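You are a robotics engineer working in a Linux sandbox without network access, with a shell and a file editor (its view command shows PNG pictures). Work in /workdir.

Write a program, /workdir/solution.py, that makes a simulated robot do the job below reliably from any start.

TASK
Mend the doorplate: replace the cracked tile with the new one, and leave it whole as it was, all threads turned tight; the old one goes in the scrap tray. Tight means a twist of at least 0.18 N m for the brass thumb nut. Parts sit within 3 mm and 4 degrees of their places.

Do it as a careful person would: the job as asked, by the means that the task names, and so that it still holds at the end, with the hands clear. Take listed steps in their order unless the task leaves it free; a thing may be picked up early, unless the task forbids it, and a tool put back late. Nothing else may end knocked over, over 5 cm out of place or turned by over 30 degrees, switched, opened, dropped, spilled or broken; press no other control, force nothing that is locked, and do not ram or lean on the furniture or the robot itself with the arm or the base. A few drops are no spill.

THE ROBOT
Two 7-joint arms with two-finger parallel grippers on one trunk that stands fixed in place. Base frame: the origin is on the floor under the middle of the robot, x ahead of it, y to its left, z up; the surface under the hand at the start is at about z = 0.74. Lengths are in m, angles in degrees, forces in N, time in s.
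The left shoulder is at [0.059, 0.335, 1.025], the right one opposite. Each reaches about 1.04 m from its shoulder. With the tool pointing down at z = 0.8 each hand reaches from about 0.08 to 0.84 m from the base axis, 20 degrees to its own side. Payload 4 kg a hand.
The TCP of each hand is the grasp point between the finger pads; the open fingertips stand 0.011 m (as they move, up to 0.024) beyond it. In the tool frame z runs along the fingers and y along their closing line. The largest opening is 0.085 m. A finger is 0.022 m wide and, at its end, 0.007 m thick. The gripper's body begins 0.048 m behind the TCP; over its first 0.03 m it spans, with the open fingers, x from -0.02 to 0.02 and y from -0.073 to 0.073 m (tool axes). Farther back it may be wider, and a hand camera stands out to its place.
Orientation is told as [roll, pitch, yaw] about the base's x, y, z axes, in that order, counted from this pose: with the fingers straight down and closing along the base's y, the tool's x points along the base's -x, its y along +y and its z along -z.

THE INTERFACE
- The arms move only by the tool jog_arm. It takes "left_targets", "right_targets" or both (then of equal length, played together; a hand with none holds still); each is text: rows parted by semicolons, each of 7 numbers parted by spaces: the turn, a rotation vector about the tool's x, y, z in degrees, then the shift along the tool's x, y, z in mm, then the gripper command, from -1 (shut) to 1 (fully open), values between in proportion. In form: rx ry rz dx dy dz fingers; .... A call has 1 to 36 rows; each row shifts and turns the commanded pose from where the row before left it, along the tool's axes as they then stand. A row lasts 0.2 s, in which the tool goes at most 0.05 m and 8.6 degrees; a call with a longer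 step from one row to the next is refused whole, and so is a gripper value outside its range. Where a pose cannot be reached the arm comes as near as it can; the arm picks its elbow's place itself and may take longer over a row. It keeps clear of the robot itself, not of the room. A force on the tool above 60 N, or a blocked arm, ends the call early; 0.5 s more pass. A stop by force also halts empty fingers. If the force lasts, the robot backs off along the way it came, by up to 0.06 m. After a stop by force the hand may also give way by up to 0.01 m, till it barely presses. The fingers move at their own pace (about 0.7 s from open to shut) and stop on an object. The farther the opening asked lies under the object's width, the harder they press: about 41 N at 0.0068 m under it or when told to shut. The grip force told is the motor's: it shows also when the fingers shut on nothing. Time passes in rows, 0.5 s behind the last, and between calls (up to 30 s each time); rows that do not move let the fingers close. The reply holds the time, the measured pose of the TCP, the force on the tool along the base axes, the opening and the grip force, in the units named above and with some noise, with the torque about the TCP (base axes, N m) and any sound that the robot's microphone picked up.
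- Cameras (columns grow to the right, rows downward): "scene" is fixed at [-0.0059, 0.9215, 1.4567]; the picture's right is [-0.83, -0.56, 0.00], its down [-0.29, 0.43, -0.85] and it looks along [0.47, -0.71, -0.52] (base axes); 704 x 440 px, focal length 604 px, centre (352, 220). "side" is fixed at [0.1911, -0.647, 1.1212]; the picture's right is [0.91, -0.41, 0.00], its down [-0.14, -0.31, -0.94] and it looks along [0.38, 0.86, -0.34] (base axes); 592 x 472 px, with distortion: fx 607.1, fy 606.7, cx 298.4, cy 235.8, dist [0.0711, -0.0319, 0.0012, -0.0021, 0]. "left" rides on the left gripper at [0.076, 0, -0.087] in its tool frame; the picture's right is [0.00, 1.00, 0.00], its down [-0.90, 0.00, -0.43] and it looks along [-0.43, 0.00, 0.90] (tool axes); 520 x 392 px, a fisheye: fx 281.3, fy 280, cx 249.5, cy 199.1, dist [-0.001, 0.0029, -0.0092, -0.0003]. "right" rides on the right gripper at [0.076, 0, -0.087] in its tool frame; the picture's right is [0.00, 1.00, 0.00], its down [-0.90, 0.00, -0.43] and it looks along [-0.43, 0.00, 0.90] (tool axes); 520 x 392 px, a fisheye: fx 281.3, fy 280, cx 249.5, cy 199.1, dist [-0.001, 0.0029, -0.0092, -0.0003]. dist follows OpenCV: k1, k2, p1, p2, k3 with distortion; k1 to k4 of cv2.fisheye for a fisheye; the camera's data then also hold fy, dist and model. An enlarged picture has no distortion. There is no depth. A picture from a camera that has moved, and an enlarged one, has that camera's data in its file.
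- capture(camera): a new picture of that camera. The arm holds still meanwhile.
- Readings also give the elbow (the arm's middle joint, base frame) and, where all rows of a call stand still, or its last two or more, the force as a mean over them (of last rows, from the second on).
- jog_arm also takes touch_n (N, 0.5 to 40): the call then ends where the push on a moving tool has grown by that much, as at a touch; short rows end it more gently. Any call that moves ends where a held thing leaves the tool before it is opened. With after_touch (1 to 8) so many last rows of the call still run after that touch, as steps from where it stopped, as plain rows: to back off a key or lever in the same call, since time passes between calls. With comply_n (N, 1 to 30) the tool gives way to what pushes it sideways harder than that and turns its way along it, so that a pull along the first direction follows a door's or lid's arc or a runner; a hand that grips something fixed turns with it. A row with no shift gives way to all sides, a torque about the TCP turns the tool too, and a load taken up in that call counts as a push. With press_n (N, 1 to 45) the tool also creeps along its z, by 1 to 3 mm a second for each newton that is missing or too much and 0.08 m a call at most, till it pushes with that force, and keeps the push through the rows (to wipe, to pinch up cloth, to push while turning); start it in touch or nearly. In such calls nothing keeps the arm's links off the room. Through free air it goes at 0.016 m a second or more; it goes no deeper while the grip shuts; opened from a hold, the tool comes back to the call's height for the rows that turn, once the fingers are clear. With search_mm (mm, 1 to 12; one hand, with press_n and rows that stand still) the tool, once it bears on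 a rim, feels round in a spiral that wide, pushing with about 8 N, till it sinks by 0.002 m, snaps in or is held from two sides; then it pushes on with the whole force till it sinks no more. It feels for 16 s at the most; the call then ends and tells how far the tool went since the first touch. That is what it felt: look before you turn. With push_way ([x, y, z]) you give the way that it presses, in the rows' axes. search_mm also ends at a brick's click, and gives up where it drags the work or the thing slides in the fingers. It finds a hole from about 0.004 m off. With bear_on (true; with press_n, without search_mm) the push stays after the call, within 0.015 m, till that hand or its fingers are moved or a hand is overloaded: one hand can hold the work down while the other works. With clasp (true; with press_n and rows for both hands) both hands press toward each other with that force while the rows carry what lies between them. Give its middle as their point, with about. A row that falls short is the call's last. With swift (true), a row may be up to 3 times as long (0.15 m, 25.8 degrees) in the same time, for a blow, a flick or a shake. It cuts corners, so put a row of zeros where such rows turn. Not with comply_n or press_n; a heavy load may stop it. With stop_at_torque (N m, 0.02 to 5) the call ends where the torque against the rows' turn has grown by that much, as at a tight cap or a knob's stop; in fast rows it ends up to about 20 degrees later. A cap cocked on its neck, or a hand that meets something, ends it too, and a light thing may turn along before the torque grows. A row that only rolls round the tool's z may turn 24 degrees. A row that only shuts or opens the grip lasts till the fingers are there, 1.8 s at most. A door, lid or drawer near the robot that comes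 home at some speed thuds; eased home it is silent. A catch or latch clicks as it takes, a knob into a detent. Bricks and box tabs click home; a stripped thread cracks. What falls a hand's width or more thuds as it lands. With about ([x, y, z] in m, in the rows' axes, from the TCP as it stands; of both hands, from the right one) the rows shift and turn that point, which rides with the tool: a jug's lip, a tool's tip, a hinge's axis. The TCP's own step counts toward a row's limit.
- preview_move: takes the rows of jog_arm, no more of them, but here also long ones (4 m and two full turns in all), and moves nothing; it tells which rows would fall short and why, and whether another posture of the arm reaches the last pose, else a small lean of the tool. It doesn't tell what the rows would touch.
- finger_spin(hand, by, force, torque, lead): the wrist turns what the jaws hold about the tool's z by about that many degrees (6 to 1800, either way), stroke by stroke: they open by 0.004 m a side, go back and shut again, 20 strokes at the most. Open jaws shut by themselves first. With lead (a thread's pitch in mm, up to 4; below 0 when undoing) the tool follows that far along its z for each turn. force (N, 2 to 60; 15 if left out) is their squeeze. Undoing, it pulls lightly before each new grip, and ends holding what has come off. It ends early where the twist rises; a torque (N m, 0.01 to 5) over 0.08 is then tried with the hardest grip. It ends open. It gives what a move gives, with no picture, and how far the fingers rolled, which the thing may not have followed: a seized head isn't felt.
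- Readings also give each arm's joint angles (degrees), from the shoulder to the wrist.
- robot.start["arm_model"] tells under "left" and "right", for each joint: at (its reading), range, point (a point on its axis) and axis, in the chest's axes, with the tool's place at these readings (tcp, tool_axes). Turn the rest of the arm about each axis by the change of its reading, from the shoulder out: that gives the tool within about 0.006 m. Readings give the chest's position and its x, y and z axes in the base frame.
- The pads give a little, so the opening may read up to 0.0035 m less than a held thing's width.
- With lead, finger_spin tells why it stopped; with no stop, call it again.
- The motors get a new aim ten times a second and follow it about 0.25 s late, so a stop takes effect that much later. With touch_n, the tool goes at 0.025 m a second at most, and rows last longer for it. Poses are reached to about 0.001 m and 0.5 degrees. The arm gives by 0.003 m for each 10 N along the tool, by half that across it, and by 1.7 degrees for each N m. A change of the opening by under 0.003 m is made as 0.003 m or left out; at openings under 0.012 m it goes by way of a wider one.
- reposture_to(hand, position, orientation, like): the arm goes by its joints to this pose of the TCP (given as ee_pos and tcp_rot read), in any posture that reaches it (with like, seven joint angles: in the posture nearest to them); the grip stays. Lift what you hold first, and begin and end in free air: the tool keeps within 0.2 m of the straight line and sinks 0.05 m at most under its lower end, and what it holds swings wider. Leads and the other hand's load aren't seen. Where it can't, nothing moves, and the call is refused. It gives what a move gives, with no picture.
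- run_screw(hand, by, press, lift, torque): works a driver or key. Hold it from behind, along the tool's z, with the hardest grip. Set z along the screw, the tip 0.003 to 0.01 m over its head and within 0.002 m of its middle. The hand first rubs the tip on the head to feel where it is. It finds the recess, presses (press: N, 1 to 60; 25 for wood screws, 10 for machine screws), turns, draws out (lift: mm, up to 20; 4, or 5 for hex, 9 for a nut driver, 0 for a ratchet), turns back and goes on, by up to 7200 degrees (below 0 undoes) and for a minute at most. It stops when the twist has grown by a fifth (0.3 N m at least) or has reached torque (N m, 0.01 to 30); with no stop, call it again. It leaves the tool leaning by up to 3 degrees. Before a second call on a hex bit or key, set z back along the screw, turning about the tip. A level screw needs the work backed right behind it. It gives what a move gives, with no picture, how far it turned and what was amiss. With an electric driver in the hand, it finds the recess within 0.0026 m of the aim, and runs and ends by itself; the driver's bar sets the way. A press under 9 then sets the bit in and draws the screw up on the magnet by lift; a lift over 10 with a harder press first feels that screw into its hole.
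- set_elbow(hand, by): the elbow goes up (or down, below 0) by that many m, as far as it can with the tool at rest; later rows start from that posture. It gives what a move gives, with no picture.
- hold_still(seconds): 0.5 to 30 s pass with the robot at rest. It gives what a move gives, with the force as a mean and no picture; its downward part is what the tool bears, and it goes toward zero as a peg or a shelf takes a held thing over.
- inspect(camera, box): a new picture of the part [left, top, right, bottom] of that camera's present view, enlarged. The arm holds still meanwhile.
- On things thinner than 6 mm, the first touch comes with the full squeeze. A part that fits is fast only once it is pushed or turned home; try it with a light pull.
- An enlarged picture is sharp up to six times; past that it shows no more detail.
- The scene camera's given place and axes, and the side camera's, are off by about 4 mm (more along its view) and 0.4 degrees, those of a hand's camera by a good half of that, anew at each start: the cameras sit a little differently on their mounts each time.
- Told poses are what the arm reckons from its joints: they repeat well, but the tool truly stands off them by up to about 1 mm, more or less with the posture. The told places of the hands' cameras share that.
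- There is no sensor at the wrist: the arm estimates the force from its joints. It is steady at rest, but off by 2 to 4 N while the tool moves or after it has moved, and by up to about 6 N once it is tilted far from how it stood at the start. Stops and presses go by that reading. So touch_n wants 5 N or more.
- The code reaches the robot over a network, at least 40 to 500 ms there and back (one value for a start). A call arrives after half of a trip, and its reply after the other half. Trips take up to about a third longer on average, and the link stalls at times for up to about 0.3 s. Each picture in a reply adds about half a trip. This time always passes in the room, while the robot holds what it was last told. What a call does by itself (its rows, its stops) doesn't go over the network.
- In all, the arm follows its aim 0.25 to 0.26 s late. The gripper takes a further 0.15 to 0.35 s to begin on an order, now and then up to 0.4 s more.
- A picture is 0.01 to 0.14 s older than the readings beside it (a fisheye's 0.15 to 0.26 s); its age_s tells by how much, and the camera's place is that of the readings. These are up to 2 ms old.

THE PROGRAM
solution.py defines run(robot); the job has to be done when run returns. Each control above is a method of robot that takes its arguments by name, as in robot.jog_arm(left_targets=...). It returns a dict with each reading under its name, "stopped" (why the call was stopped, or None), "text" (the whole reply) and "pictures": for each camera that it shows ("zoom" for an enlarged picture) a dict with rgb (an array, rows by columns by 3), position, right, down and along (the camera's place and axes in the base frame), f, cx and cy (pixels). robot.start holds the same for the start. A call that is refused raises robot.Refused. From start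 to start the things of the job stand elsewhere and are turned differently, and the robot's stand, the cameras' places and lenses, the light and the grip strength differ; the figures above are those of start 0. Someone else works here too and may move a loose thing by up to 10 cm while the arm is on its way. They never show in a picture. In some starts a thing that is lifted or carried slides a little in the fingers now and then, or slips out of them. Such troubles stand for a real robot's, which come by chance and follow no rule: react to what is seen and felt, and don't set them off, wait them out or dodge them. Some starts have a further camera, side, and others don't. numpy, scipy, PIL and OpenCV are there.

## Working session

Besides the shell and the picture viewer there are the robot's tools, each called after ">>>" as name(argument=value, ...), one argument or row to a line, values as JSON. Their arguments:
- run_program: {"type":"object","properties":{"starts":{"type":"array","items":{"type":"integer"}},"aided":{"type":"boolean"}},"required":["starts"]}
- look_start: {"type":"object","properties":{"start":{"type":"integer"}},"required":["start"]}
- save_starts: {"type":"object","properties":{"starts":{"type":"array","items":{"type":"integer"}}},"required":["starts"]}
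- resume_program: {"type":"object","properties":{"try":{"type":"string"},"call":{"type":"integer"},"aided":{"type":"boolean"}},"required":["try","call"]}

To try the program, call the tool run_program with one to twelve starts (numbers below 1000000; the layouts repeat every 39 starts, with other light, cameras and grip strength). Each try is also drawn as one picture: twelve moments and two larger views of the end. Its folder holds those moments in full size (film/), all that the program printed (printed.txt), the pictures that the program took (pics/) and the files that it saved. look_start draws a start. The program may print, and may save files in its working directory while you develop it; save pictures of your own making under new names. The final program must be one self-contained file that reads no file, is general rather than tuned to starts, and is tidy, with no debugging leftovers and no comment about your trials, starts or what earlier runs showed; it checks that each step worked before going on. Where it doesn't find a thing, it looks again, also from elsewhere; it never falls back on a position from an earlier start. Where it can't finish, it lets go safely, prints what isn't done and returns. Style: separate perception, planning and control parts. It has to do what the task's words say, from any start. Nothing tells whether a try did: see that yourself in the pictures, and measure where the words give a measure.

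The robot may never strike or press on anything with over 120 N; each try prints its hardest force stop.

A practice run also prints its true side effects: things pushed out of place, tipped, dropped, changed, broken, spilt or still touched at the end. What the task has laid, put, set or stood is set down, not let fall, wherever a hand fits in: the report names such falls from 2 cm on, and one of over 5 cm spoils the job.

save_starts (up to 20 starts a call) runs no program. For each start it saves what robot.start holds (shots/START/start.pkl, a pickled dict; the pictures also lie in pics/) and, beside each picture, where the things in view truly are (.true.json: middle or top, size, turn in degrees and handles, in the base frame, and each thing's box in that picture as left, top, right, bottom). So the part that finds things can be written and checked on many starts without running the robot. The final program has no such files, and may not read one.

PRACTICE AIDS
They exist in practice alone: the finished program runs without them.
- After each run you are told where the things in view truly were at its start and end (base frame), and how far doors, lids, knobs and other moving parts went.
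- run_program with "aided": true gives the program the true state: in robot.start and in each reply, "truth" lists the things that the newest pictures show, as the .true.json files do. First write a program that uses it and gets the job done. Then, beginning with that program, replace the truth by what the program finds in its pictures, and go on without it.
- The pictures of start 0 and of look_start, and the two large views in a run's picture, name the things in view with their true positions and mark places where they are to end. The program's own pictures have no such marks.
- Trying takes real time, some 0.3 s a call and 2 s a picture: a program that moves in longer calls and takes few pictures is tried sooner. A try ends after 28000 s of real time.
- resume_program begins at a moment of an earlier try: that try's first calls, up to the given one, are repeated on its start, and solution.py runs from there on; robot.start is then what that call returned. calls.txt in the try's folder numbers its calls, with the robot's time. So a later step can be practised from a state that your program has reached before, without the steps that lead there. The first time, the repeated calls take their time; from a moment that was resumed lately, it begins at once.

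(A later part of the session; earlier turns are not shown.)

```bash
cd /workdir && cut -c1-220 runs/015_start0/log.txt
```

```text
   0.0 c0 == finding the things None
   1.2 c2       match doorplate r0.55 0.75[530.   12.5] 0.46[530.  -37.5] 0.42[530.   62.5]
   3.7 c4       fit doorplate 0.78/1.00 [529.4  12.1 740.1] y88.9 t[-0.2 -0.2] d[-0.6 -0.4  0.1]
   3.7 c4       match doorplate r0.01 0.72[530.   12.5] -1.00[ 365.  -152.5]
   3.7 c4       fit doorplate 0.78/1.00 [529.4  12.1 740.1] y88.9 t[-0.2 -0.2] d[-0.6 -0.4  0.1]
   3.7 c4       fit doorplate 0.00/0.31 [ 365.  -152.5  740. ] y150.4 t[-0.  0.] d[0. 0. 0.]
   5.6 c6       match scrap tray r0.55 0.55[560. 285.] 0.34[570. 230.] 0.30[ 615. -230.]
   7.6 c8       fit scrap tray 0.48/0.98 [561.  287.9 739.4] y101.3 t[-0.5  2.8] d[ 1.   2.9 -0.6]
   7.6 c8       match scrap tray r0.01 0.66[560. 285.] -1.00[482.5 207.5]
   7.6 c8       fit scrap tray 0.48/0.98 [561.  287.9 739.4] y101.3 t[-0.5  2.8] d[ 1.   2.9 -0.6]
   7.6 c8       fit scrap tray 0.00/0.67 [482.5 207.4 739.9] y95.4 t[-0.2  0.1] d[ 0.  -0.1 -0.1]
   7.6 c8     MEASURE FAILED scrap tray
   9.4 c10       fit scrap tray 0.06/1.00 [570.5 229.7 739.2] y90.8 t[-2.8  3.1] d[ 0.5 -0.3 -0.8]
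   9.4 c10       match scrap tray r0.01 0.33[570. 240.] -1.00[492.5 152.5]
   9.4 c10       fit scrap tray 0.05/1.00 [569.  239.7 740. ] y88.7 t[-2.1  2. ] d[-1.  -0.3  0. ]
   9.4 c10       fit scrap tray 0.00/0.94 [493.1 152.4 740.1] y84.5 t[-0.2  0.3] d[ 0.6 -0.1  0.1]
   9.4 c10     MEASURE FAILED scrap tray
  11.2 c12       fit scrap tray 0.34/1.00 [ 616.2 -230.3  740.8] y86.8 t[-0.2 -0.2] d[ 1.2 -0.3  0.8]
  11.2 c12       match scrap tray r0.01 0.29[ 617.5 -230. ] -1.00[ 537.5 -307.5]
  11.2 c12       fit scrap tray 0.34/1.00 [ 617.1 -230.1  739.7] y86.9 t[0.  0.6] d[-0.4 -0.1 -0.3]
  11.2 c12       fit scrap tray 0.00/0.33 [ 537.5 -307.5  740. ] y17.9 t[-0.  0.] d[0. 0. 0.]
  11.2 c12     MEASURE FAILED scrap tray
  11.2 c13       match scrap tray r0.55 0.82[572.5 270. ] 0.26[562.5 325. ] 0.25[590.  217.5]
  11.2 c14       fit scrap tray 0.85/1.00 [580.5 260.  731. ] y101.1 t[ 0.  -0.2] d[  8. -10.  -9.]
  11.2 c14       match scrap tray r0.01 0.79[572.5 270. ] -1.00[495.  192.5]
  11.2 c14       fit scrap tray 0.85/1.00 [580.5 260.  731. ] y101.1 t[ 0.  -0.2] d[  8. -10.  -9.]
  11.2 c14       fit scrap tray 0.00/0.65 [495.  192.4 740.1] y107.0 t[ 0.4 -0.3] d[ 0.  -0.1  0.1]
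  14.1 c16       match new tile r0.55 0.79[ 480.  -212.9] 0.40[530.   14.3] 0.38[527.1 -37.1]
  17.0 c18       fit new tile 1.00/1.00 [ 483.3 -212.6  746.1] y-20.0 t[ -0.8 -11.7] d[ 3.3  0.3 -1.9]
  17.0 c18 == measuring the doorplate [529.4  12.1 740. ] y88.9 t[-0.  0.]
  36.1 c29       fit doorplate 0.82/0.89 [529.4  12.2 740.8] y88.9 t[ 0.  -0.1] d[-0.1  0.1  0.8] mount [-0.3  0.8  0.5] y0.1 t[-0.   0.1]
  48.5 c32   feel right short 9.7 xy[-0.1 -0.8] F[ 0.4 -1.4  2.7] w75.1 touch
  49.7 c33   level 739.7
  49.7 c33       fit doorplate 0.82/0.89 [529.3  12.2 739.7] y88.8 t[ 0. -0.] d[-0.  0.  0.] mount [-0.2  0.5  1.5] y0.1 t[0.  0.1]
  49.7 c33       fit digit 0.18/1.00 [528.4 -36.3 751.8] y88.3 t[-0.  0.] d[0.  0.5 0. ]
  49.7 c33       fit digit 0.09/1.00 [529.2  12.8 751.4] y88.7 t[-0.  0.] d[-0.2  0.6 -0.3]
  49.7 c33       fit digit 0.14/1.00 [530.1  60.5 751.5] y88.3 t[0. 0.] d[-0.3 -0.7 -0.2]
  49.7 c33       fit digit 0.35/1.00 [530.2  59.5 751.3] y-91.5 t[0. 0.] d[-0.1 -1.7 -0.4]
  49.7 c33       fit digit 0.66/1.00 [529.3  12.1 751.7] y-90.7 t[-0.  0.] d[-0.  -0.1 -0. ]
  49.7 c33       fit digit 0.26/1.00 [528.3 -37.9 751.9] y-91.6 t[ 0. -0.] d[-0.1 -1.1  0.1]
  49.7 c33 == taking off the left nut [529.3  12.2 739.7] y-91.2 t[-0.  0.]
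  57.8 c36       fit doorplate 0.87/0.98 [528.9  12.8 739.4] y-91.1 t[-0.  -0.1] d[-0.4  0.6 -0.3]
  57.8 c36       match doorplate r0.01 0.72[529.3  12.2] -1.00[ 364.3 -152.8]
  57.8 c36       fit doorplate 0.87/0.98 [528.9  12.8 739.4] y-91.1 t[-0.  -0.1] d[-0.4  0.6 -0.3]
  57.8 c36       fit doorplate 0.02/0.20 [ 364.5 -153.   739.7] y-144.1 t[-0.  0.] d[ 0.1 -0.2  0. ]
  62.9 c38   feel right short -0.1 xy[-0.7 -0.5] F[ 2.  -0.8  2.3] w40.4 
  67.6 c40   turn 30 stop False yaw -271 w24.1 z802.7 F[-1.5 -2.7  8.1] T-0.10 j7 -123
  71.2 c43       fit doorplate 0.69/0.43 [528.4  12.9 739.9] y-91.1 t[-0.1 -0.2] d[-0.5  0.1  0.1]
  71.2 c43       match doorplate r0.08 0.29[528.9  12.8] 0.28[528.9  62.8]
  71.2 c43       fit doorplate 0.69/0.43 [528.4  12.9 739.9] y-91.1 t[-0.1 -0.2] d[-0.5  0.1  0.1]
  71.2 c43       fit doorplate 0.60/0.43 [529.3  62.  739.8] y-91.1 t[-0.  -0.2] d[ 0.4 -0.8  0.1]
  81.2 c46   turn 330 stop False yaw 29 w25.6 z803.8 F[ 1.5 -1.   2.1] T-0.08 j7 138
  96.2 c49   turn 330 stop False yaw 29 w24.1 z804.3 F[2.2 0.1 2.1] T-0.09 j7 137
 111.0 c52   turn 330 stop False yaw 29 w25.6 z805.6 F[ 0.1 -1.7  1.9] T-0.08 j7 137
 125.4 c55   turn 330 stop False yaw 29 w25.6 z806.2 F[-0.3 -1.6  2.5] T-0.07 j7 137
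 139.9 c58   turn 330 stop False yaw 29 w24.1 z807.1 F[ 1.2 -2.2  2.6] T-0.14 j7 137
 154.3 c61   turn 330 stop False yaw 29 w24.1 z808.1 F[ 0.8 -1.5  1.5] T-0.17 j7 142
 168.7 c64   turn 330 stop False yaw 29 w25.6 z809.3 F[1.9 0.2 1.5] T-0.11 j7 138
 183.1 c67   turn 330 stop False yaw 29 w26.0 z809.3 F[ 0.6 -1.4  2.3] T-0.10 j7 137
 184.1 c68   shut thumb nut w26.0 f40 [530.2 104.1 809.6] y29.0 t[0.2 0. ]
 187.0 c71       fit doorplate 0.82/0.72 [529.5  13.2 739.6] y-90.6 t[ 0.  -0.2] d[ 0.6  0.4 -0.2]
 187.0 c71       match doorplate r0.01 0.48[528.9  12.8] -1.00[ 363.9 -152.2]
 187.0 c71       fit doorplate 0.82/0.72 [529.5  13.2 739.6] y-90.6 t[ 0.  -0.2] d[ 0.6  0.4 -0.2]
 187.0 c71       fit doorplate 0.00/0.00 [ 363.9 -152.2  739.7] y-106.0 t[-0.  0.] d[0. 0. 0.]
 190.5 c74       fit thumb nut 0.91/0.89 [436.1 102.4 794.7] y19.7 t[-0.1 -0. ] d[-0.1  1.   1.2]
 190.5 c74   hold [  0.3   1.  -28.9] y-0.0 t[-0.  -0.1]
 196.9 c76   feel right short 6.1 xy[-0.6 -0.5] F[ 1.2 -1.8  1.6] w26.0 touch
 200.8 c79   parked [436.3 102.2 739.7] y19.3 t[-0.  0.]
 202.1 c81       fit thumb nut 0.72/1.00 [435.  101.5 742.5] y18.9 t[0.2 1.1] d[-1.4 -0.7  2.8]
 202.1 c81       match thumb nut r0.01 0.92[437.3 102.2] 0.13[428.3 114.2]
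 202.1 c81       fit thumb nut 0.77/1.00 [434.8 101.4 742.7] y19.3 t[-0.   1.3] d[-2.5 -0.8  3. ]
 202.1 c81       fit thumb nut 0.04/1.00 [427.8 114.5 740.8] y19.2 t[-1.5 -0.7] d[-0.6  0.3  1.1]
 202.1 c81 == taking off the right nut [528.9  12.8 739.7] y-91.1 t[0. 0.]
 214.0 c85       fit doorplate 0.74/0.51 [529.7  14.  739.8] y-90.5 t[ 0.  -0.1] d[0.8 1.2 0.1]
 214.0 c85       match doorplate r0.01 0.35[531.4  10.3] -1.00[ 363.9 -152.2]
 214.0 c85       fit doorplate 0.68/0.54 [529.7   8.5 739.8] y-90.5 t[ 0.  -0.1] d[-1.7 -1.9  0.1]
 214.0 c85       fit doorplate 0.01/0.12 [ 364.  -152.4  739.7] y-30.1 t[ 0. -0.] d[ 0.1 -0.2  0. ]
 219.0 c87   feel right short -0.6 xy[-0.1 -0.3] F[ 1.9 -1.9  2.2] w39.6 
 223.4 c89   turn 30 stop False yaw -271 w24.1 z802.7 F[ 0.9 -2.4 10.1] T-0.12 j7 -123
 226.9 c92       fit doorplate 0.62/0.22 [529.5  13.5 739.7] y-90.7 t[0. 0.] d[-0.3 -0.5 -0.1]
 226.9 c92       match doorplate r0.08 0.13[517.2  11.5] 0.10[529.7 -63.5]
 226.9 c92       fit doorplate 0.17/0.23 [518.   11.  739.8] y-84.8 t[-0. -0.] d[ 0.8 -0.6  0.1]
 226.9 c92       fit doorplate 0.28/0.38 [528.6 -63.6 739.6] y-90.7 t[0. 0.] d[-1.2 -0.1 -0.1]
 236.2 c95   turn 300 stop False yaw -1 w25.6 z803.3 F[ 0.6 -2.9  2.1] T-0.03 j7 107
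 248.9 c98   turn 300 stop False yaw -1 w25.6 z804.0 F[ 0.6 -2.2  2. ] T-0.14 j7 111
 261.9 c101   turn 300 stop False yaw -1 w24.1 z805.3 F[-1.3 -3.9  4.4] T-0.16 j7 113
 275.0 c104   turn 300 stop False yaw -1 w25.6 z805.7 F[-0.1 -2.1  2.8] T-0.14 j7 112
 287.6 c107   turn 300 stop False yaw -1 w25.6 z806.7 F[-0.1 -1.8  2.4] T-0.13 j7 113
 300.6 c110   turn 300 stop False yaw -1 w24.1 z808.2 F[ 0.  -1.5  4.5] T-0.20 j7 109
 313.5 c113   turn 300 stop False yaw -1 w25.6 z808.8 F[-0.2 -0.8  0.9] T-0.22 j7 114
 326.0 c116   turn 300 stop False yaw -1 w25.6 z809.1 F[ 0.8 -1.5  2. ] T-0.22 j7 110
 339.3 c119   turn 300 stop False yaw -1 w24.1 z809.1 F[ 0.  -1.1  1.7] T-0.07 j7 108
 340.3 c120   shut thumb nut w24.1 f40 [527.9 -76.9 808.8] y-0.8 t[ 0.2 -0. ]
 343.2 c123       fit doorplate 0.89/0.84 [528.1  14.7 739.8] y-90.1 t[-0. -0.] d[-1.6  0.6  0.1]
 343.2 c123       match doorplate r0.01 0.58[527.2  16.5] -1.00[ 364.7 -151. ]
 343.2 c123       fit doorplate 0.89/0.84 [528.1  14.7 739.8] y-90.1 t[-0. -0.] d[ 0.9 -1.8  0.1]
 343.2 c123       fit doorplate 0.02/0.31 [ 365.3 -151.8  740.1] y-146.5 t[-0.1 -0.1] d[ 0.6 -0.8  0.4]
 346.6 c126       fit thumb nut 0.91/0.78 [435.7 -76.7 794.4] y-0.8 t[ 0.  -0.3] d[-0.2  0.9  1.1]
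 346.6 c126   hold [ -0.2   0.9 -28.9] y-0.0 t[-0.2 -0.3]
 355.1 c130   feel right short 5.7 xy[ 0.9 -0.2] F[ 0.  -0.9  4.8] w24.1 touch
 359.0 c133   parked [436.3 -77.8 739.7] y-0.8 t[-0.  0.]
 360.4 c135       fit thumb nut 0.76/1.00 [437.  -78.  741.4] y-0.8 t[0.6 0.6] d[ 0.7 -0.2  1.7]
 360.4 c135       match thumb nut r0.01 0.89[439.3 -77.8] 0.12[427.3 -73.8]
 360.4 c135       fit thumb nut 0.84/1.00 [437.4 -78.  740.9] y-0.9 t[0.2 0.2] d[-2.  -0.3  1.2]
 360.4 c135       fit thumb nut 0.18/1.00 [428.8 -76.2 739.8] y-0.8 t[-4.6  2.8] d[ 1.5 -2.4  0.1]
 360.4 c135 == taking off the frame [529.7  14.  739.7] y-90.5 t[0. 0.]
 365.4 c138       fit doorplate 0.81/0.69 [528.   14.1 740. ] y-90.2 t[0.  0.1] d[-1.8  0.1  0.3]
 365.4 c138       match doorplate r0.01 0.47[527.2  14. ] -1.00[ 364.7 -151. ]
 365.4 c138       fit doorplate 0.81/0.69 [528.   14.1 740. ] y-90.2 t[0.  0.1] d[0.7 0.1 0.3]
 365.4 c138       fit doorplate 0.00/0.02 [ 364.7 -151.   739.7] y-24.8 t[-0.  0.] d[0. 0. 0.]
 368.7 c141       fit tile frame 0.75/1.00 [528.   13.9 765. ] y-90.2 t[0.  0.2] d[ 0.1 -0.2  0.2]
 368.7 c141       match tile frame r0.01 0.77[528.   14.1] -1.00[ 405.5 -108.4]
 368.7 c141       fit tile frame 0.75/1.00 [528.   13.9 765. ] y-90.2 t[0.  0.2] d[ 0.1 -0.2  0.2]
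 368.7 c141       fit tile frame 0.00/0.09 [ 405.5 -108.4  764.7] y-66.2 t[-0.  0.] d[0. 0. 0.]
 374.6 c143   feel right short -0.2 xy[0.2 0. ] F[ 0.4 -1.3  3.1] w74.0 
 376.5 c144   shut tile frame w58.0 f40 [528.2  13.8 785.7] y-90.6 t[0.2 0.4]
 381.5 c148       fit tile frame 0.79/0.65 [368.1 -26.8 793.6] y-90.4 t[0.  0.1] d[ 0.3 -0.5 -0.4]
 381.5 c148       match tile frame r0.01 0.42[367.8 -26.3] -1.00[ 245.3 -148.8]
 381.5 c148       fit tile frame 0.78/0.65 [368.1 -26.8 793.6] y-90.4 t[0.  0.1] d[ 0.3 -0.5 -0.4]
 381.5 c148       fit tile frame 0.00/0.02 [ 245.3 -148.8  794. ] y-103.0 t[0.2 0.3] d[0. 0. 0.]
 381.5 c148   hold [  0.5   0.3 -21.4] y0.2 t[ 0.2 -0.2]
 387.9 c150   feel right short 4.8 xy[-0.3  0.3] F[ 1.8 -1.6  2. ] w58.0 touch
 392.0 c153   parked [367.3 -26.8 739.7] y-90.6 t[0. 0.]
 393.3 c155       fit tile frame 0.67/1.00 [367.1 -26.1 739.3] y-91.0 t[0.1 0.1] d[-0.2  0.6 -0.5]
 393.3 c155       match tile frame r0.01 0.76[367.3 -26.8] -1.00[ 244.8 -149.3]
 393.3 c155       fit tile frame 0.67/1.00 [367.1 -26.1 739.3] y-91.0 t[0.1 0.1] d[-0.2  0.6 -0.5]
 393.3 c155       fit tile frame 0.00/0.18 [ 244.8 -149.3  739.7] y-103.0 t[-0.  0.] d[0. 0. 0.]
 393.3 c155 == putting the cracked tile in the scrap tray [528.   14.1 739.7] y-90.2 t[0. 0.]
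 396.9 c158       fit doorplate 0.98/0.70 [528.4  13.8 739.8] y-90.1 t[0. 0.] d[ 0.4 -0.4  0. ]
 420.8 c171       fit doorplate 0.79/0.83 [528.   13.7 739.6] y-90.2 t[-0.  -0.1] d[-0.4 -0.1 -0.2] mount [ 0.3 -1.  -1.9] y0.0 t[-0.   0.1]
 428.8 c174       fit cracked tile 0.76/1.00 [527.7  14.  752.2] y-90.2 t[0.7 0. ] d[-0.7  0.3  0.5]
 428.8 c174       match cracked tile r0.01 0.59[528.4  15.2] -1.00[485.5 -29.1]
 428.8 c174       fit cracked tile 0.76/1.00 [527.7  14.  752.2] y-90.2 t[0.7 0. ] d[-0.7 -1.2  0.5]
 428.8 c174       fit cracked tile 0.15/0.29 [484.3 -32.5 750.7] y-96.3 t[ 0.3 -3.1] d[-1.3 -3.4 -1. ]
 434.8 c176   feel left short -0.4 xy[ 0.7 -0.4] F[1.1 0.1 1. ] w66.4 
 436.7 c177   shut cracked tile w50.1 f40 [528.3  13.2 779.7] y89.9 t[ 0.2 -0.3]
 445.1 c183       fit scrap tray 0.00/0.57 [580.5 260.  739.7] y101.1 t[-0.  0.] d[0. 0. 0.]
 445.1 c183       match scrap tray r0.01 0.19[573.  272.5] -1.00[503.  182.5]
 445.1 c183       fit scrap tray 0.02/0.64 [572.4 271.9 739.7] y82.7 t[-0.  0.] d[-0.5 -0.7  0. ]
 445.1 c183       fit scrap tray 0.00/0.29 [503.  182.5 739.7] y17.9 t[-0.  0.] d[0. 0. 0.]
 445.1 c183     MEASURE FAILED scrap tray
 448.7 c186       match scrap tray r0.20 0.50[563.  282.5] 0.19[508. 270.] 0.15[543.  227.5]
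 448.7 c186       match scrap tray r0.20 0.49[568.  277.5] 0.22[513.  267.5] 0.13[573.  222.5]
 448.7 c186       match scrap tray r0.20 0.38[560.5 282.5] 0.15[515.5 250. ] 0.15[578. 230.]
 450.5 c188       fit scrap tray 0.87/0.66 [560.4 285.2 737.8] y101.0 t[-1.7 -0.2] d[-2.6  2.7 -4.9]
 450.5 c188       match scrap tray r0.01 0.47[563.  282.5] -1.00[485.5 205. ]
 450.5 c188       fit scrap tray 0.87/0.66 [560.4 285.2 737.8] y101.0 t[-1.7 -0.2] d[-2.6  2.7 -4.9]
 450.5 c188       fit scrap tray 0.01/0.59 [485.4 205.  742.7] y65.7 t[-0. -0.] d[-0.  0. -0.]
 453.5 c191       fit scrap tray 0.82/0.69 [560.9 283.6 739. ] y101.0 t[0. 0.] d[ 0.6 -1.7 -0.7]
 453.5 c191       match scrap tray r0.01 0.54[560.4 285.2] -1.00[482.9 207.7]
 453.5 c191       fit scrap tray 0.82/0.69 [560.9 283.6 739. ] y101.0 t[0. 0.] d[ 0.6 -1.7 -0.7]
 453.5 c191       fit scrap tray 0.00/0.56 [482.9 207.7 739.7] y107.4 t[-0.  0.] d[0. 0. 0.]
 456.4 c194       fit cracked tile 0.81/0.87 [561.3 284.4 793.5] y-128.4 t[ 0.8 -0.4] d[ 0.1  0.7 -0.3]
 456.4 c194       match cracked tile r0.01 0.34[561.2 283.7] -1.00[518.3 240.9]
 456.4 c194       fit cracked tile 0.81/0.87 [561.3 284.4 793.6] y-128.6 t[ 0.6 -0.5] d[ 0.2  0.6 -0.2]
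 456.4 c194       fit cracked tile 0.00/0.08 [518.3 240.9 793.8] y-155.4 t[ 0.3 -0.1] d[0. 0. 0.]
 456.4 c194   hold [  0.6   0.3 -27.4] y179.7 t[ 0.1 -0.5]
 462.5 c196   feel left short 5.8 xy[ 0.1 -0. ] F[-0.9 -0.6  1.4] w50.1 touch
 467.9 c201       fit cracked tile 0.88/1.00 [561.  283.7 744.4] y-127.8 t[ 0.5 -0.1] d[0.1 0.2 0.6]
 467.9 c201       match cracked tile r0.01 0.65[560.9 285. ] -1.00[518.1 240.7]
 467.9 c201       fit cracked tile 0.88/1.00 [561.  283.7 744.4] y-127.8 t[ 0.5 -0.1] d[ 0.1 -1.3  0.6]
 467.9 c201       fit cracked tile 0.01/0.19 [517.4 240.4 743.6] y115.6 t[-0.1 -0.3] d[-0.6 -0.3 -0.2]
 467.9 c201 == fitting the new tile [528.   13.7 739.7] y-90.2 t[0. 0.]
 479.1 c208       fit new tile 0.98/1.00 [ 483.4 -212.8  745.6] y-20.1 t[ -0.6 -12.2] d[ 0.  -0.2 -0.6]
 484.9 c210   feel right short -0.3 xy[0.2 0.8] F[ 0.6 -0.6  1.9] w66.0 
 486.9 c211   shut new tile w50.1 f40 [ 478.1 -212.5  771.8] y160.3 t[ -0.3 -12.2]
 493.4 c215       fit new tile 0.73/0.86 [526.1  13.9 794.9] y-89.7 t[-0.1  0.8] d[-0.6 -0.1  0.6]
 493.4 c215       match new tile r0.01 0.36[526.7  14. ] -1.00[483.8 -28.9]
 493.4 c215       fit new tile 0.73/0.86 [526.1  13.9 794.9] y-89.8 t[-0.1  0.8] d[-0.6 -0.1  0.6]
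 493.4 c215       fit new tile 0.01/0.91 [483.6 -30.  793.9] y-130.8 t[ 0.9 -0.5] d[-0.2 -1.1 -0.4]
 493.4 c215   hold [ -0.1   0.6 -26.5] y179.9 t[0.8 0.3]
 493.4 c215       fit doorplate 1.00/0.33 [527.3  14.2 739.9] y-90.1 t[-0. -0.] d[-0.7  0.5  0.2]
< truncated lines 173-265 >
...t asked; the commanded pose is now the measured one
 796.8 c362   turn -269 stop True yaw -31 w24.1 z802.8 F[ 0.4 -0.8  2.7] T-0.14 j7 80
 798.1 c363   torque -0.050 F[ 0.3 -0.3  2.3] z802.8
 800.9 c365   torque -0.140 F[ 0.7 -0.9  2.4] z802.8
 805.3 c368    stopped: stopped in row 2 (right hand): the torque grew by the amount asked; the commanded pose is now the measured one
 805.3 c368   turn -270 stop True yaw -33 w24.1 z802.8 F[ 0.1 -2.1  3. ] T-0.40 j7 78
 806.8 c369   torque -0.230 F[-0.3 -1.7  2.9] z802.8
 809.5 c371   torque -0.240 F[ 0.3 -2.1  2.9] z802.8
 813.9 c374    stopped: stopped in row 2 (right hand): the torque grew by the amount asked; the commanded pose is now the measured one
 813.9 c374   turn -267 stop True yaw -34 w24.1 z802.8 F[-0.3 -1.6  2.2] T-0.29 j7 77
 815.2 c375   torque -0.160 F[-1.1 -2.3  1.6] z802.8
 817.9 c377   torque -0.170 F[-0.4 -2.   1.2] z802.8
 822.3 c380    stopped: stopped in row 2 (right hand): the torque grew by the amount asked; the commanded pose is now the measured one
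 822.3 c380   turn -267 stop True yaw -34 w24.1 z802.8 F[ 0.1 -1.6  2.2] T-0.37 j7 77
 823.6 c381   torque -0.370 F[ 0.2 -2.4  2.2] z802.8
 826.3 c383   torque -0.250 F[ 0.4 -1.4  1.3] z802.8
 830.5 c386    stopped: stopped in row 2 (right hand): the torque grew by the amount asked; the commanded pose is now the measured one
 830.5 c386   turn -266 stop True yaw -35 w24.1 z802.8 F[ 0.8 -0.5  2.6] T-0.31 j7 76
 831.8 c387   torque -0.180 F[ 0.4 -0.5  2.6] z802.8
 834.6 c389   torque -0.190 F[ 0.8 -1.   2.6] z802.8
 838.9 c392    stopped: stopped in row 2 (right hand): the torque grew by the amount asked; the commanded pose is now the measured one
 838.9 c392   turn -265 stop True yaw -35 w24.1 z802.6 F[-0.8 -2.8  3.4] T-0.36 j7 76
 840.2 c393   torque -0.200 F[-1.5 -2.4  3.3] z802.6
 843.0 c395   torque -0.240 F[-0.1 -1.7  2.2] z802.6
 847.4 c398    stopped: stopped in row 2 (right hand): the torque grew by the amount asked; the commanded pose is now the measured one
 847.4 c398   turn -265 stop True yaw -36 w24.1 z802.3 F[-0.2 -3.4  3.5] T-0.36 j7 76
 848.7 c399   torque -0.200 F[-0.8 -2.8  2.1] z802.3
 851.7 c401   torque -0.170 F[ 0.4 -2.6  2.2] z802.3
 856.1 c404    stopped: stopped in row 2 (right hand): the torque grew by the amount asked; the commanded pose is now the measured one
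 856.1 c404   turn -264 stop True yaw -36 w24.1 z802.3 F[ 0.3 -1.1  3. ] T-0.39 j7 75
 857.5 c405   torque -0.200 F[-0.2 -1.3  2.3] z802.3
 860.2 c407   torque -0.240 F[ 0.4 -0.8  2.3] z802.3
 864.7 c410    stopped: stopped in row 2 (right hand): the torque grew by the amount asked; the commanded pose is now the measured one
 864.7 c410   turn -264 stop True yaw -37 w24.1 z802.7 F[ 0.1 -1.   3.6] T-0.15 j7 75
 866.0 c411   torque -0.030 F[-0.7 -1.2  2. ] z802.7
 868.7 c413   torque -0.060 F[ 0.1 -1.4  1.9] z802.6
 873.1 c416    stopped: stopped in row 2 (right hand): the torque grew by the amount asked; the commanded pose is now the measured one
 873.1 c416   turn -263 stop True yaw -37 w24.1 z802.5 F[ 0.1 -1.3  4. ] T-0.23 j7 74
 874.4 c417   torque -0.300 F[0.1 0.  2.9] z802.5
 877.1 c419   torque -0.160 F[ 0.8 -0.7  3.1] z802.5
 881.5 c422    stopped: stopped in row 2 (right hand): the torque grew by the amount asked; the commanded pose is now the measured one
 881.5 c422   turn -263 stop True yaw -38 w24.1 z802.4 F[-0.8 -1.9  4.2] T-0.23 j7 74
 882.8 c423   torque -0.260 F[-1.6 -2.4  5.1] z802.4
 885.5 c425   torque -0.200 F[-0.2 -1.4  4.2] z802.3
 889.9 c428    stopped: stopped in row 2 (right hand): the torque grew by the amount asked; the commanded pose is now the measured one
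 889.9 c428   turn -262 stop True yaw -38 w24.1 z802.2 F[ 0.7 -1.3  4.1] T-0.32 j7 74
 891.2 c429   torque -0.320 F[ 1.  -1.   3.9] z802.2
 894.0 c431   torque -0.230 F[ 1.3 -1.4  3.9] z802.2
 898.2 c434    stopped: stopped in row 2 (right hand): the torque grew by the amount asked; the commanded pose is now the measured one
 898.2 c434   turn -262 stop True yaw -39 w24.1 z802.9 F[ 1.  -0.3  2.3] T-0.08 j7 73
 899.4 c435   torque -0.210 F[ 0.5 -1.9  3.5] z802.8
 902.2 c437   torque -0.170 F[ 1.4 -0.9  2.1] z802.8
 906.7 c440    stopped: stopped in row 2 (right hand): the torque grew by the amount asked; the commanded pose is now the measured one
 906.7 c440   turn -261 stop True yaw -40 w24.1 z802.6 F[-0.7 -1.1  2.4] T-0.41 j7 73
 908.1 c441   torque -0.290 F[0.  0.1 1.7] z802.6
 910.7 c443   torque -0.240 F[ 0.6 -1.   1.7] z802.6
 914.9 c446    stopped: stopped in row 2 (right hand): the torque grew by the amount asked; the commanded pose is now the measured one
 914.9 c446   turn -260 stop True yaw -40 w24.1 z802.5 F[ 0.7 -0.2  1.9] T-0.42 j7 72
 916.2 c447   torque -0.210 F[ 0.  -1.1  2.9] z802.5
 919.0 c449   torque -0.180 F[0.4 0.1 1.7] z802.4
 923.3 c452    stopped: stopped in row 2 (right hand): the torque grew by the amount asked; the commanded pose is now the measured one
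 923.3 c452   turn -260 stop True yaw -41 w24.1 z802.2 F[-0.1 -1.1  3.7] T-0.20 j7 71
 924.5 c453   torque -0.190 F[-1.5 -2.   3. ] z802.2
 927.2 c455   torque -0.160 F[-0.1 -1.2  2.8] z802.2
 931.6 c458    stopped: stopped in row 2 (right hand): the torque grew by the amount asked; the commanded pose is now the measured one
 931.6 c458   turn -259 stop True yaw -42 w24.1 z803.3 F[-0.9 -2.1  3.4] T-0.25 j7 71
 933.0 c459   torque -0.240 F[-0.7 -3.   3.1] z803.3
 935.8 c461   torque -0.210 F[-0.4 -1.5  2.1] z803.3
 940.0 c464    stopped: stopped in row 2 (right hand): the torque grew by the amount asked; the commanded pose is now the measured one
 940.0 c464   turn -258 stop True yaw -43 w24.1 z803.0 F[-1.  -0.7  3.2] T-0.38 j7 70
 941.3 c465   torque -0.260 F[-1.  -0.8  1.8] z803.0
 944.1 c467   torque -0.200 F[-0.7 -1.1  1.6] z803.0
 948.5 c470    stopped: stopped in row 2 (right hand): the torque grew by the amount asked; the commanded pose is now the measured one
 948.5 c470   turn -257 stop True yaw -44 w24.1 z802.6 F[-0.7 -0.7  1.8] T-0.30 j7 70
 949.8 c471   torque -0.240 F[-0.6 -1.   1.8] z802.7
 952.6 c473   torque -0.180 F[ 0.  -1.4  2. ] z802.7
 956.9 c476    stopped: stopped in row 2 (right hand): the torque grew by the amount asked; the commanded pose is now the measured one
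 956.9 c476   turn -256 stop True yaw -45 w24.1 z802.4 F[ 1.5 -1.9  2.6] T-0.38 j7 69
 958.1 c477   torque -0.200 F[ 1.  -1.9  2.6] z802.4
 961.1 c479   torque -0.160 F[ 1.6 -2.4  2.4] z802.4
 965.4 c482    stopped: stopped in row 2 (right hand): the torque grew by the amount asked; the commanded pose is now the measured one
 965.4 c482   turn -256 stop True yaw -45 w24.1 z802.4 F[ 0.5 -2.7  4.6] T-0.41 j7 68
 966.8 c483   torque -0.160 F[ 0.  -1.8  3.6] z802.4
 969.5 c485   torque -0.230 F[ 0.8 -2.5  3.7] z802.4
 973.7 c488    stopped: stopped in row 2 (right hand): the torque grew by the amount asked; the commanded pose is now the measured one
 973.7 c488   turn -255 stop True yaw -46 w24.1 z803.3 F[-1.  -2.2  2.7] T-0.43 j7 68
 975.0 c489   torque -0.320 F[-1.1 -1.8  3.4] z803.3
 977.7 c491   torque -0.280 F[-0.4 -2.4  2.8] z803.3
 981.9 c494    stopped: stopped in row 2 (right hand): the torque grew by the amount asked; the commanded pose is now the measured one
 981.9 c494   turn -255 stop True yaw -46 w24.1 z802.9 F[ 0.4 -1.4  3.7] T-0.41 j7 68
 983.2 c495   torque -0.210 F[ 1.1 -1.8  4.5] z802.9
 985.9 c497   torque -0.160 F[ 1.5 -2.   3.6] z802.9
 990.1 c500    stopped: stopped in row 2 (right hand): the torque grew by the amount asked; the commanded pose is now the measured one
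 990.1 c500   turn -254 stop True yaw -47 w24.1 z802.8 F[0.9 1.1 4.8] T-0.50 j7 68
 991.4 c501   torque -0.260 F[0.5 1.2 2.9] z802.8
 994.2 c503   torque -0.230 F[1.5 0.8 3. ] z802.8
 998.4 c506    stopped: stopped in row 2 (right hand): the torque grew by the amount asked; the commanded pose is now the measured one
 998.4 c506   turn -254 stop True yaw -47 w24.1 z802.6 F[ 1.  -1.7  3. ] T-0.31 j7 67
 999.7 c507   torque -0.240 F[ 0.7 -2.5  3. ] z802.6
1002.5 c509   torque -0.280 F[ 1.6 -1.   2.7] z802.6
1006.9 c512    stopped: stopped in row 2 (right hand): the torque grew by the amount asked; the commanded pose is now the measured one
1006.9 c512   turn -253 stop True yaw -48 w24.1 z802.4 F[ 1.4 -0.3  3.5] T-0.24 j7 66
1008.2 c513   torque -0.190 F[1.7 0.6 2.3] z802.4
1011.1 c515   torque -0.170 F[1.8 0.  2.6] z802.4
1015.2 c518    stopped: stopped in row 2 (right hand): the torque grew by the amount asked; the commanded pose is now the measured one
1015.2 c518   turn -252 stop True yaw -49 w24.1 z802.2 F[-0.9 -0.7  3.1] T-0.20 j7 66
1016.6 c519   torque -0.270 F[-1.2 -1.9  3.2] z802.2
1019.2 c521   torque -0.120 F[-0.6 -2.   3.1] z802.2
1023.6 c524    stopped: stopped in row 2 (right hand): the torque grew by the amount asked; the commanded pose is now the measured one
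1023.6 c524   turn -252 stop True yaw -49 w24.1 z803.5 F[ 0.  -3.   2.5] T-0.25 j7 66
1024.9 c525   torque -0.170 F[ 0.1 -3.4  2.3] z803.5
1027.6 c527   torque -0.210 F[ 0.2 -2.1  1.9] z803.5
1032.0 c530    stopped: stopped in row 2 (right hand): the torque grew by the amount asked; the commanded pose is now the measured one
1032.0 c530   turn -251 stop True yaw -50 w24.1 z802.5 F[-0.3 -1.1  2.1] T-0.36 j7 65
1033.2 c531   torque -0.280 F[-0.1 -2.6  3.7] z802.5
1036.0 c533   torque -0.230 F[ 0.4 -1.7  2.1] z802.5
1040.2 c536    stopped: stopped in row 2 (right hand): the torque grew by the amount asked; the commanded pose is now the measured one
1040.2 c536   turn -251 stop True yaw -50 w24.1 z802.4 F[-0.2 -1.9  2.3] T-0.24 j7 65
1041.5 c537   torque -0.180 F[-0.1 -1.1  1.8] z802.4
1044.2 c539   torque -0.210 F[ 0.5 -1.5  1.6] z802.4
1048.4 c542    stopped: stopped in row 2 (right hand): the torque grew by the amount asked; the commanded pose is now the measured one
1048.4 c542   turn -250 stop True yaw -51 w24.1 z802.2 F[0.8 0.  2.1] T-0.36 j7 64
1049.7 c543   torque -0.240 F[ 0.4 -0.6  2.8] z802.2
1052.3 c545   torque -0.180 F[ 1.1 -1.1  2.1] z802.2
1056.7 c548    stopped: stopped in row 2 (right hand): the torque grew by the amount asked; the commanded pose is now the measured one
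1056.7 c548   turn -249 stop True yaw -52 w24.1 z802.8 F[-0.6 -2.   3.7] T-0.21 j7 64
1058.1 c549   torque -0.140 F[-0.8 -1.4  2.9] z802.8
1060.8 c551   torque -0.160 F[ 0.2 -2.2  2.5] z802.8
1065.4 c554    stopped: stopped in row 2 (right hand): the torque grew by the amount asked; the commanded pose is now the measured one
1065.4 c554   turn -249 stop True yaw -52 w24.1 z802.6 F[ 0.  -0.5  2.9] T-0.40 j7 63
1066.7 c555   torque -0.290 F[-0.2 -1.8  3.1] z802.7
1069.4 c557   torque -0.200 F[ 0.6 -1.8  3. ] z802.6
1073.7 c560    stopped: stopped in row 2 (right hand): the torque grew by the amount asked; the commanded pose is now the measured one
1073.7 c560   turn -248 stop True yaw -53 w24.1 z802.6 F[ 2.5 -0.3  2.1] T-0.25 j7 62
1075.0 c561   torque -0.080 F[ 1.7 -0.8  1.9] z802.6
1077.7 c563   torque -0.120 F[ 2.2 -0.9  1.8] z802.6
1082.5 c566    stopped: stopped in row 2 (right hand): the torque grew by the amount asked; the commanded pose is now the measured one
1082.5 c566   turn -247 stop True yaw -54 w24.1 z802.5 F[ 1.2 -0.8  1.5] T-0.20 j7 62
1083.8 c567   torque -0.230 F[ 0.6 -0.7  1.5] z802.5
1086.5 c569   torque -0.170 F[ 1.1 -1.5  1.5] z802.5
1091.0 c572    stopped: stopped in row 2 (right hand): the torque grew by the amount asked; the commanded pose is now the measured one
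1091.0 c572   turn -246 stop True yaw -54 w24.1 z802.5 F[ 0.5 -0.8  3.1] T-0.30 j7 61
1092.3 c573   torque -0.280 F[ 0.4 -0.6  3.1] z802.5
1095.1 c575   torque -0.140 F[ 0.4 -1.   3.1] z802.5
1099.3 c578    stopped: stopped in row 2 (right hand): the torque grew by the amount asked; the commanded pose is now the measured one
1099.3 c578   turn -246 stop True yaw -56 w24.1 z802.1 F[ 2.1 -1.2  1.3] T-0.44 j7 60
1100.8 c579   torque -0.350 F[ 1.9 -1.2  1.3] z802.1
1103.5 c581   torque -0.230 F[ 2.1 -2.   1.1] z802.1
1107.7 c584    stopped: stopped in row 2 (right hand): the torque grew by the amount asked; the commanded pose is now the measured one
1107.7 c584   turn -244 stop True yaw -57 w24.1 z803.0 F[-0.8 -3.5  3.8] T-0.19 j7 59
1108.9 c585   torque -0.180 F[-1.1 -3.9  3.3] z803.0
1111.7 c587   torque -0.200 F[ 0.2 -2.5  2. ] z803.0
1116.2 c590    stopped: stopped in row 2 (right hand): the torque grew by the amount asked; the commanded pose is now the measured one
1116.2 c590   turn -243 stop True yaw -58 w24.1 z802.8 F[-0.9 -1.9  4.7] T-0.27 j7 58
1117.5 c591   torque -0.280 F[-0.5 -1.4  3.5] z802.8
1120.2 c593   torque -0.200 F[-0.4 -1.7  3.6] z802.8
1124.6 c596    stopped: stopped in row 2 (right hand): the torque grew by the amount asked; the commanded pose is now the measured one
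1124.6 c596   turn -242 stop True yaw -59 w24.1 z802.4 F[ 0.3 -0.6  3.9] T-0.29 j7 58
1125.9 c597   torque -0.310 F[ 0.5 -1.   3.8] z802.4
1128.6 c599   torque -0.230 F[ 0.9 -1.6  4.1] z802.4
1133.1 c602    stopped: stopped in row 2 (right hand): the torque grew by the amount asked; the commanded pose is now the measured one
1133.1 c602   turn -241 stop True yaw -60 w24.1 z802.3 F[ 0.1 -0.2  2.9] T-0.28 j7 57
1134.4 c603   torque -0.150 F[-1.1 -1.3  3.1] z802.3
1137.2 c605   torque -0.150 F[ 0.2 -0.6  2.4] z802.3
1143.1 c611       fit doorplate 0.06/0.52 [528.3  15.5 739.7] y-90.1 t[-0.  0.] d[ 0.5  1.1 -0. ]
1143.1 c611       match doorplate r0.01 0.20[515.3  21.9] -1.00[ 362.8 -150.6]
1143.1 c611       fit doorplate 0.14/0.53 [512.4  21.9 739.7] y-97.8 t[-0. -0.] d[-3.  -0.  -0.1]
1143.1 c611       fit doorplate 0.08/0.06 [ 362.8 -150.5  739.7] y-141.7 t[-0.  0.] d[-0.  0. -0.]
1143.1 c611     MEASURE FAILED doorplate
1146.8 c614       match doorplate r0.20 0.81[505.3  24.4] 0.47[492.8 -25.6] 0.46[515.3  71.9]
1148.7 c616       fit doorplate 0.88/1.00 [504.9  24.  739.5] y77.3 t[-0.3 -0.5] d[-0.5 -0.4 -0.2]
1148.7 c616       match doorplate r0.01 0.77[505.3  24.4] -1.00[ 340.3 -140.6]
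1148.7 c616       fit doorplate 0.88/1.00 [504.9  24.  739.5] y77.3 t[-0.3 -0.5] d[-0.5 -0.4 -0.2]
1148.7 c616       fit doorplate 0.06/0.51 [ 337.3 -143.7  740.3] y33.4 t[-2.   2.6] d[-3.  -3.1  0.5]
1150.7 c618       fit thumb nut 0.93/1.00 [525.  112.5 773.8] y-102.7 t[ 0.4 -0.8] d[ 0.1 -0.3  1.1]
1150.7 c618 Traceback (most recent call last):
  File "solution.py", line 1476, in f
    try: step()
         ~~~~^^
  File "solution.py", line 1393, in fit_nut
    self.handle(hand, NUT, bench.things.pop(x)[1], deliver)
    ~~~~~~~~~~~^^^^^^^^^^^^^^^^^^^^^^^^^^^^^^^^^^^^^^^^^^^^
  File "solution.py", line 1130, in handle
    pose = deliver() if user is hand and user.grasp.plain else self.park(user, [hand.side])
           ~~~~~~~^^
  File "solution.py", line 1390, in deliver
    raise Trouble('the thumb nut does not get tight on its seat')
<run_path>.Trouble: the thumb nut does not get tight on its seat

1160.1 c624 end
```

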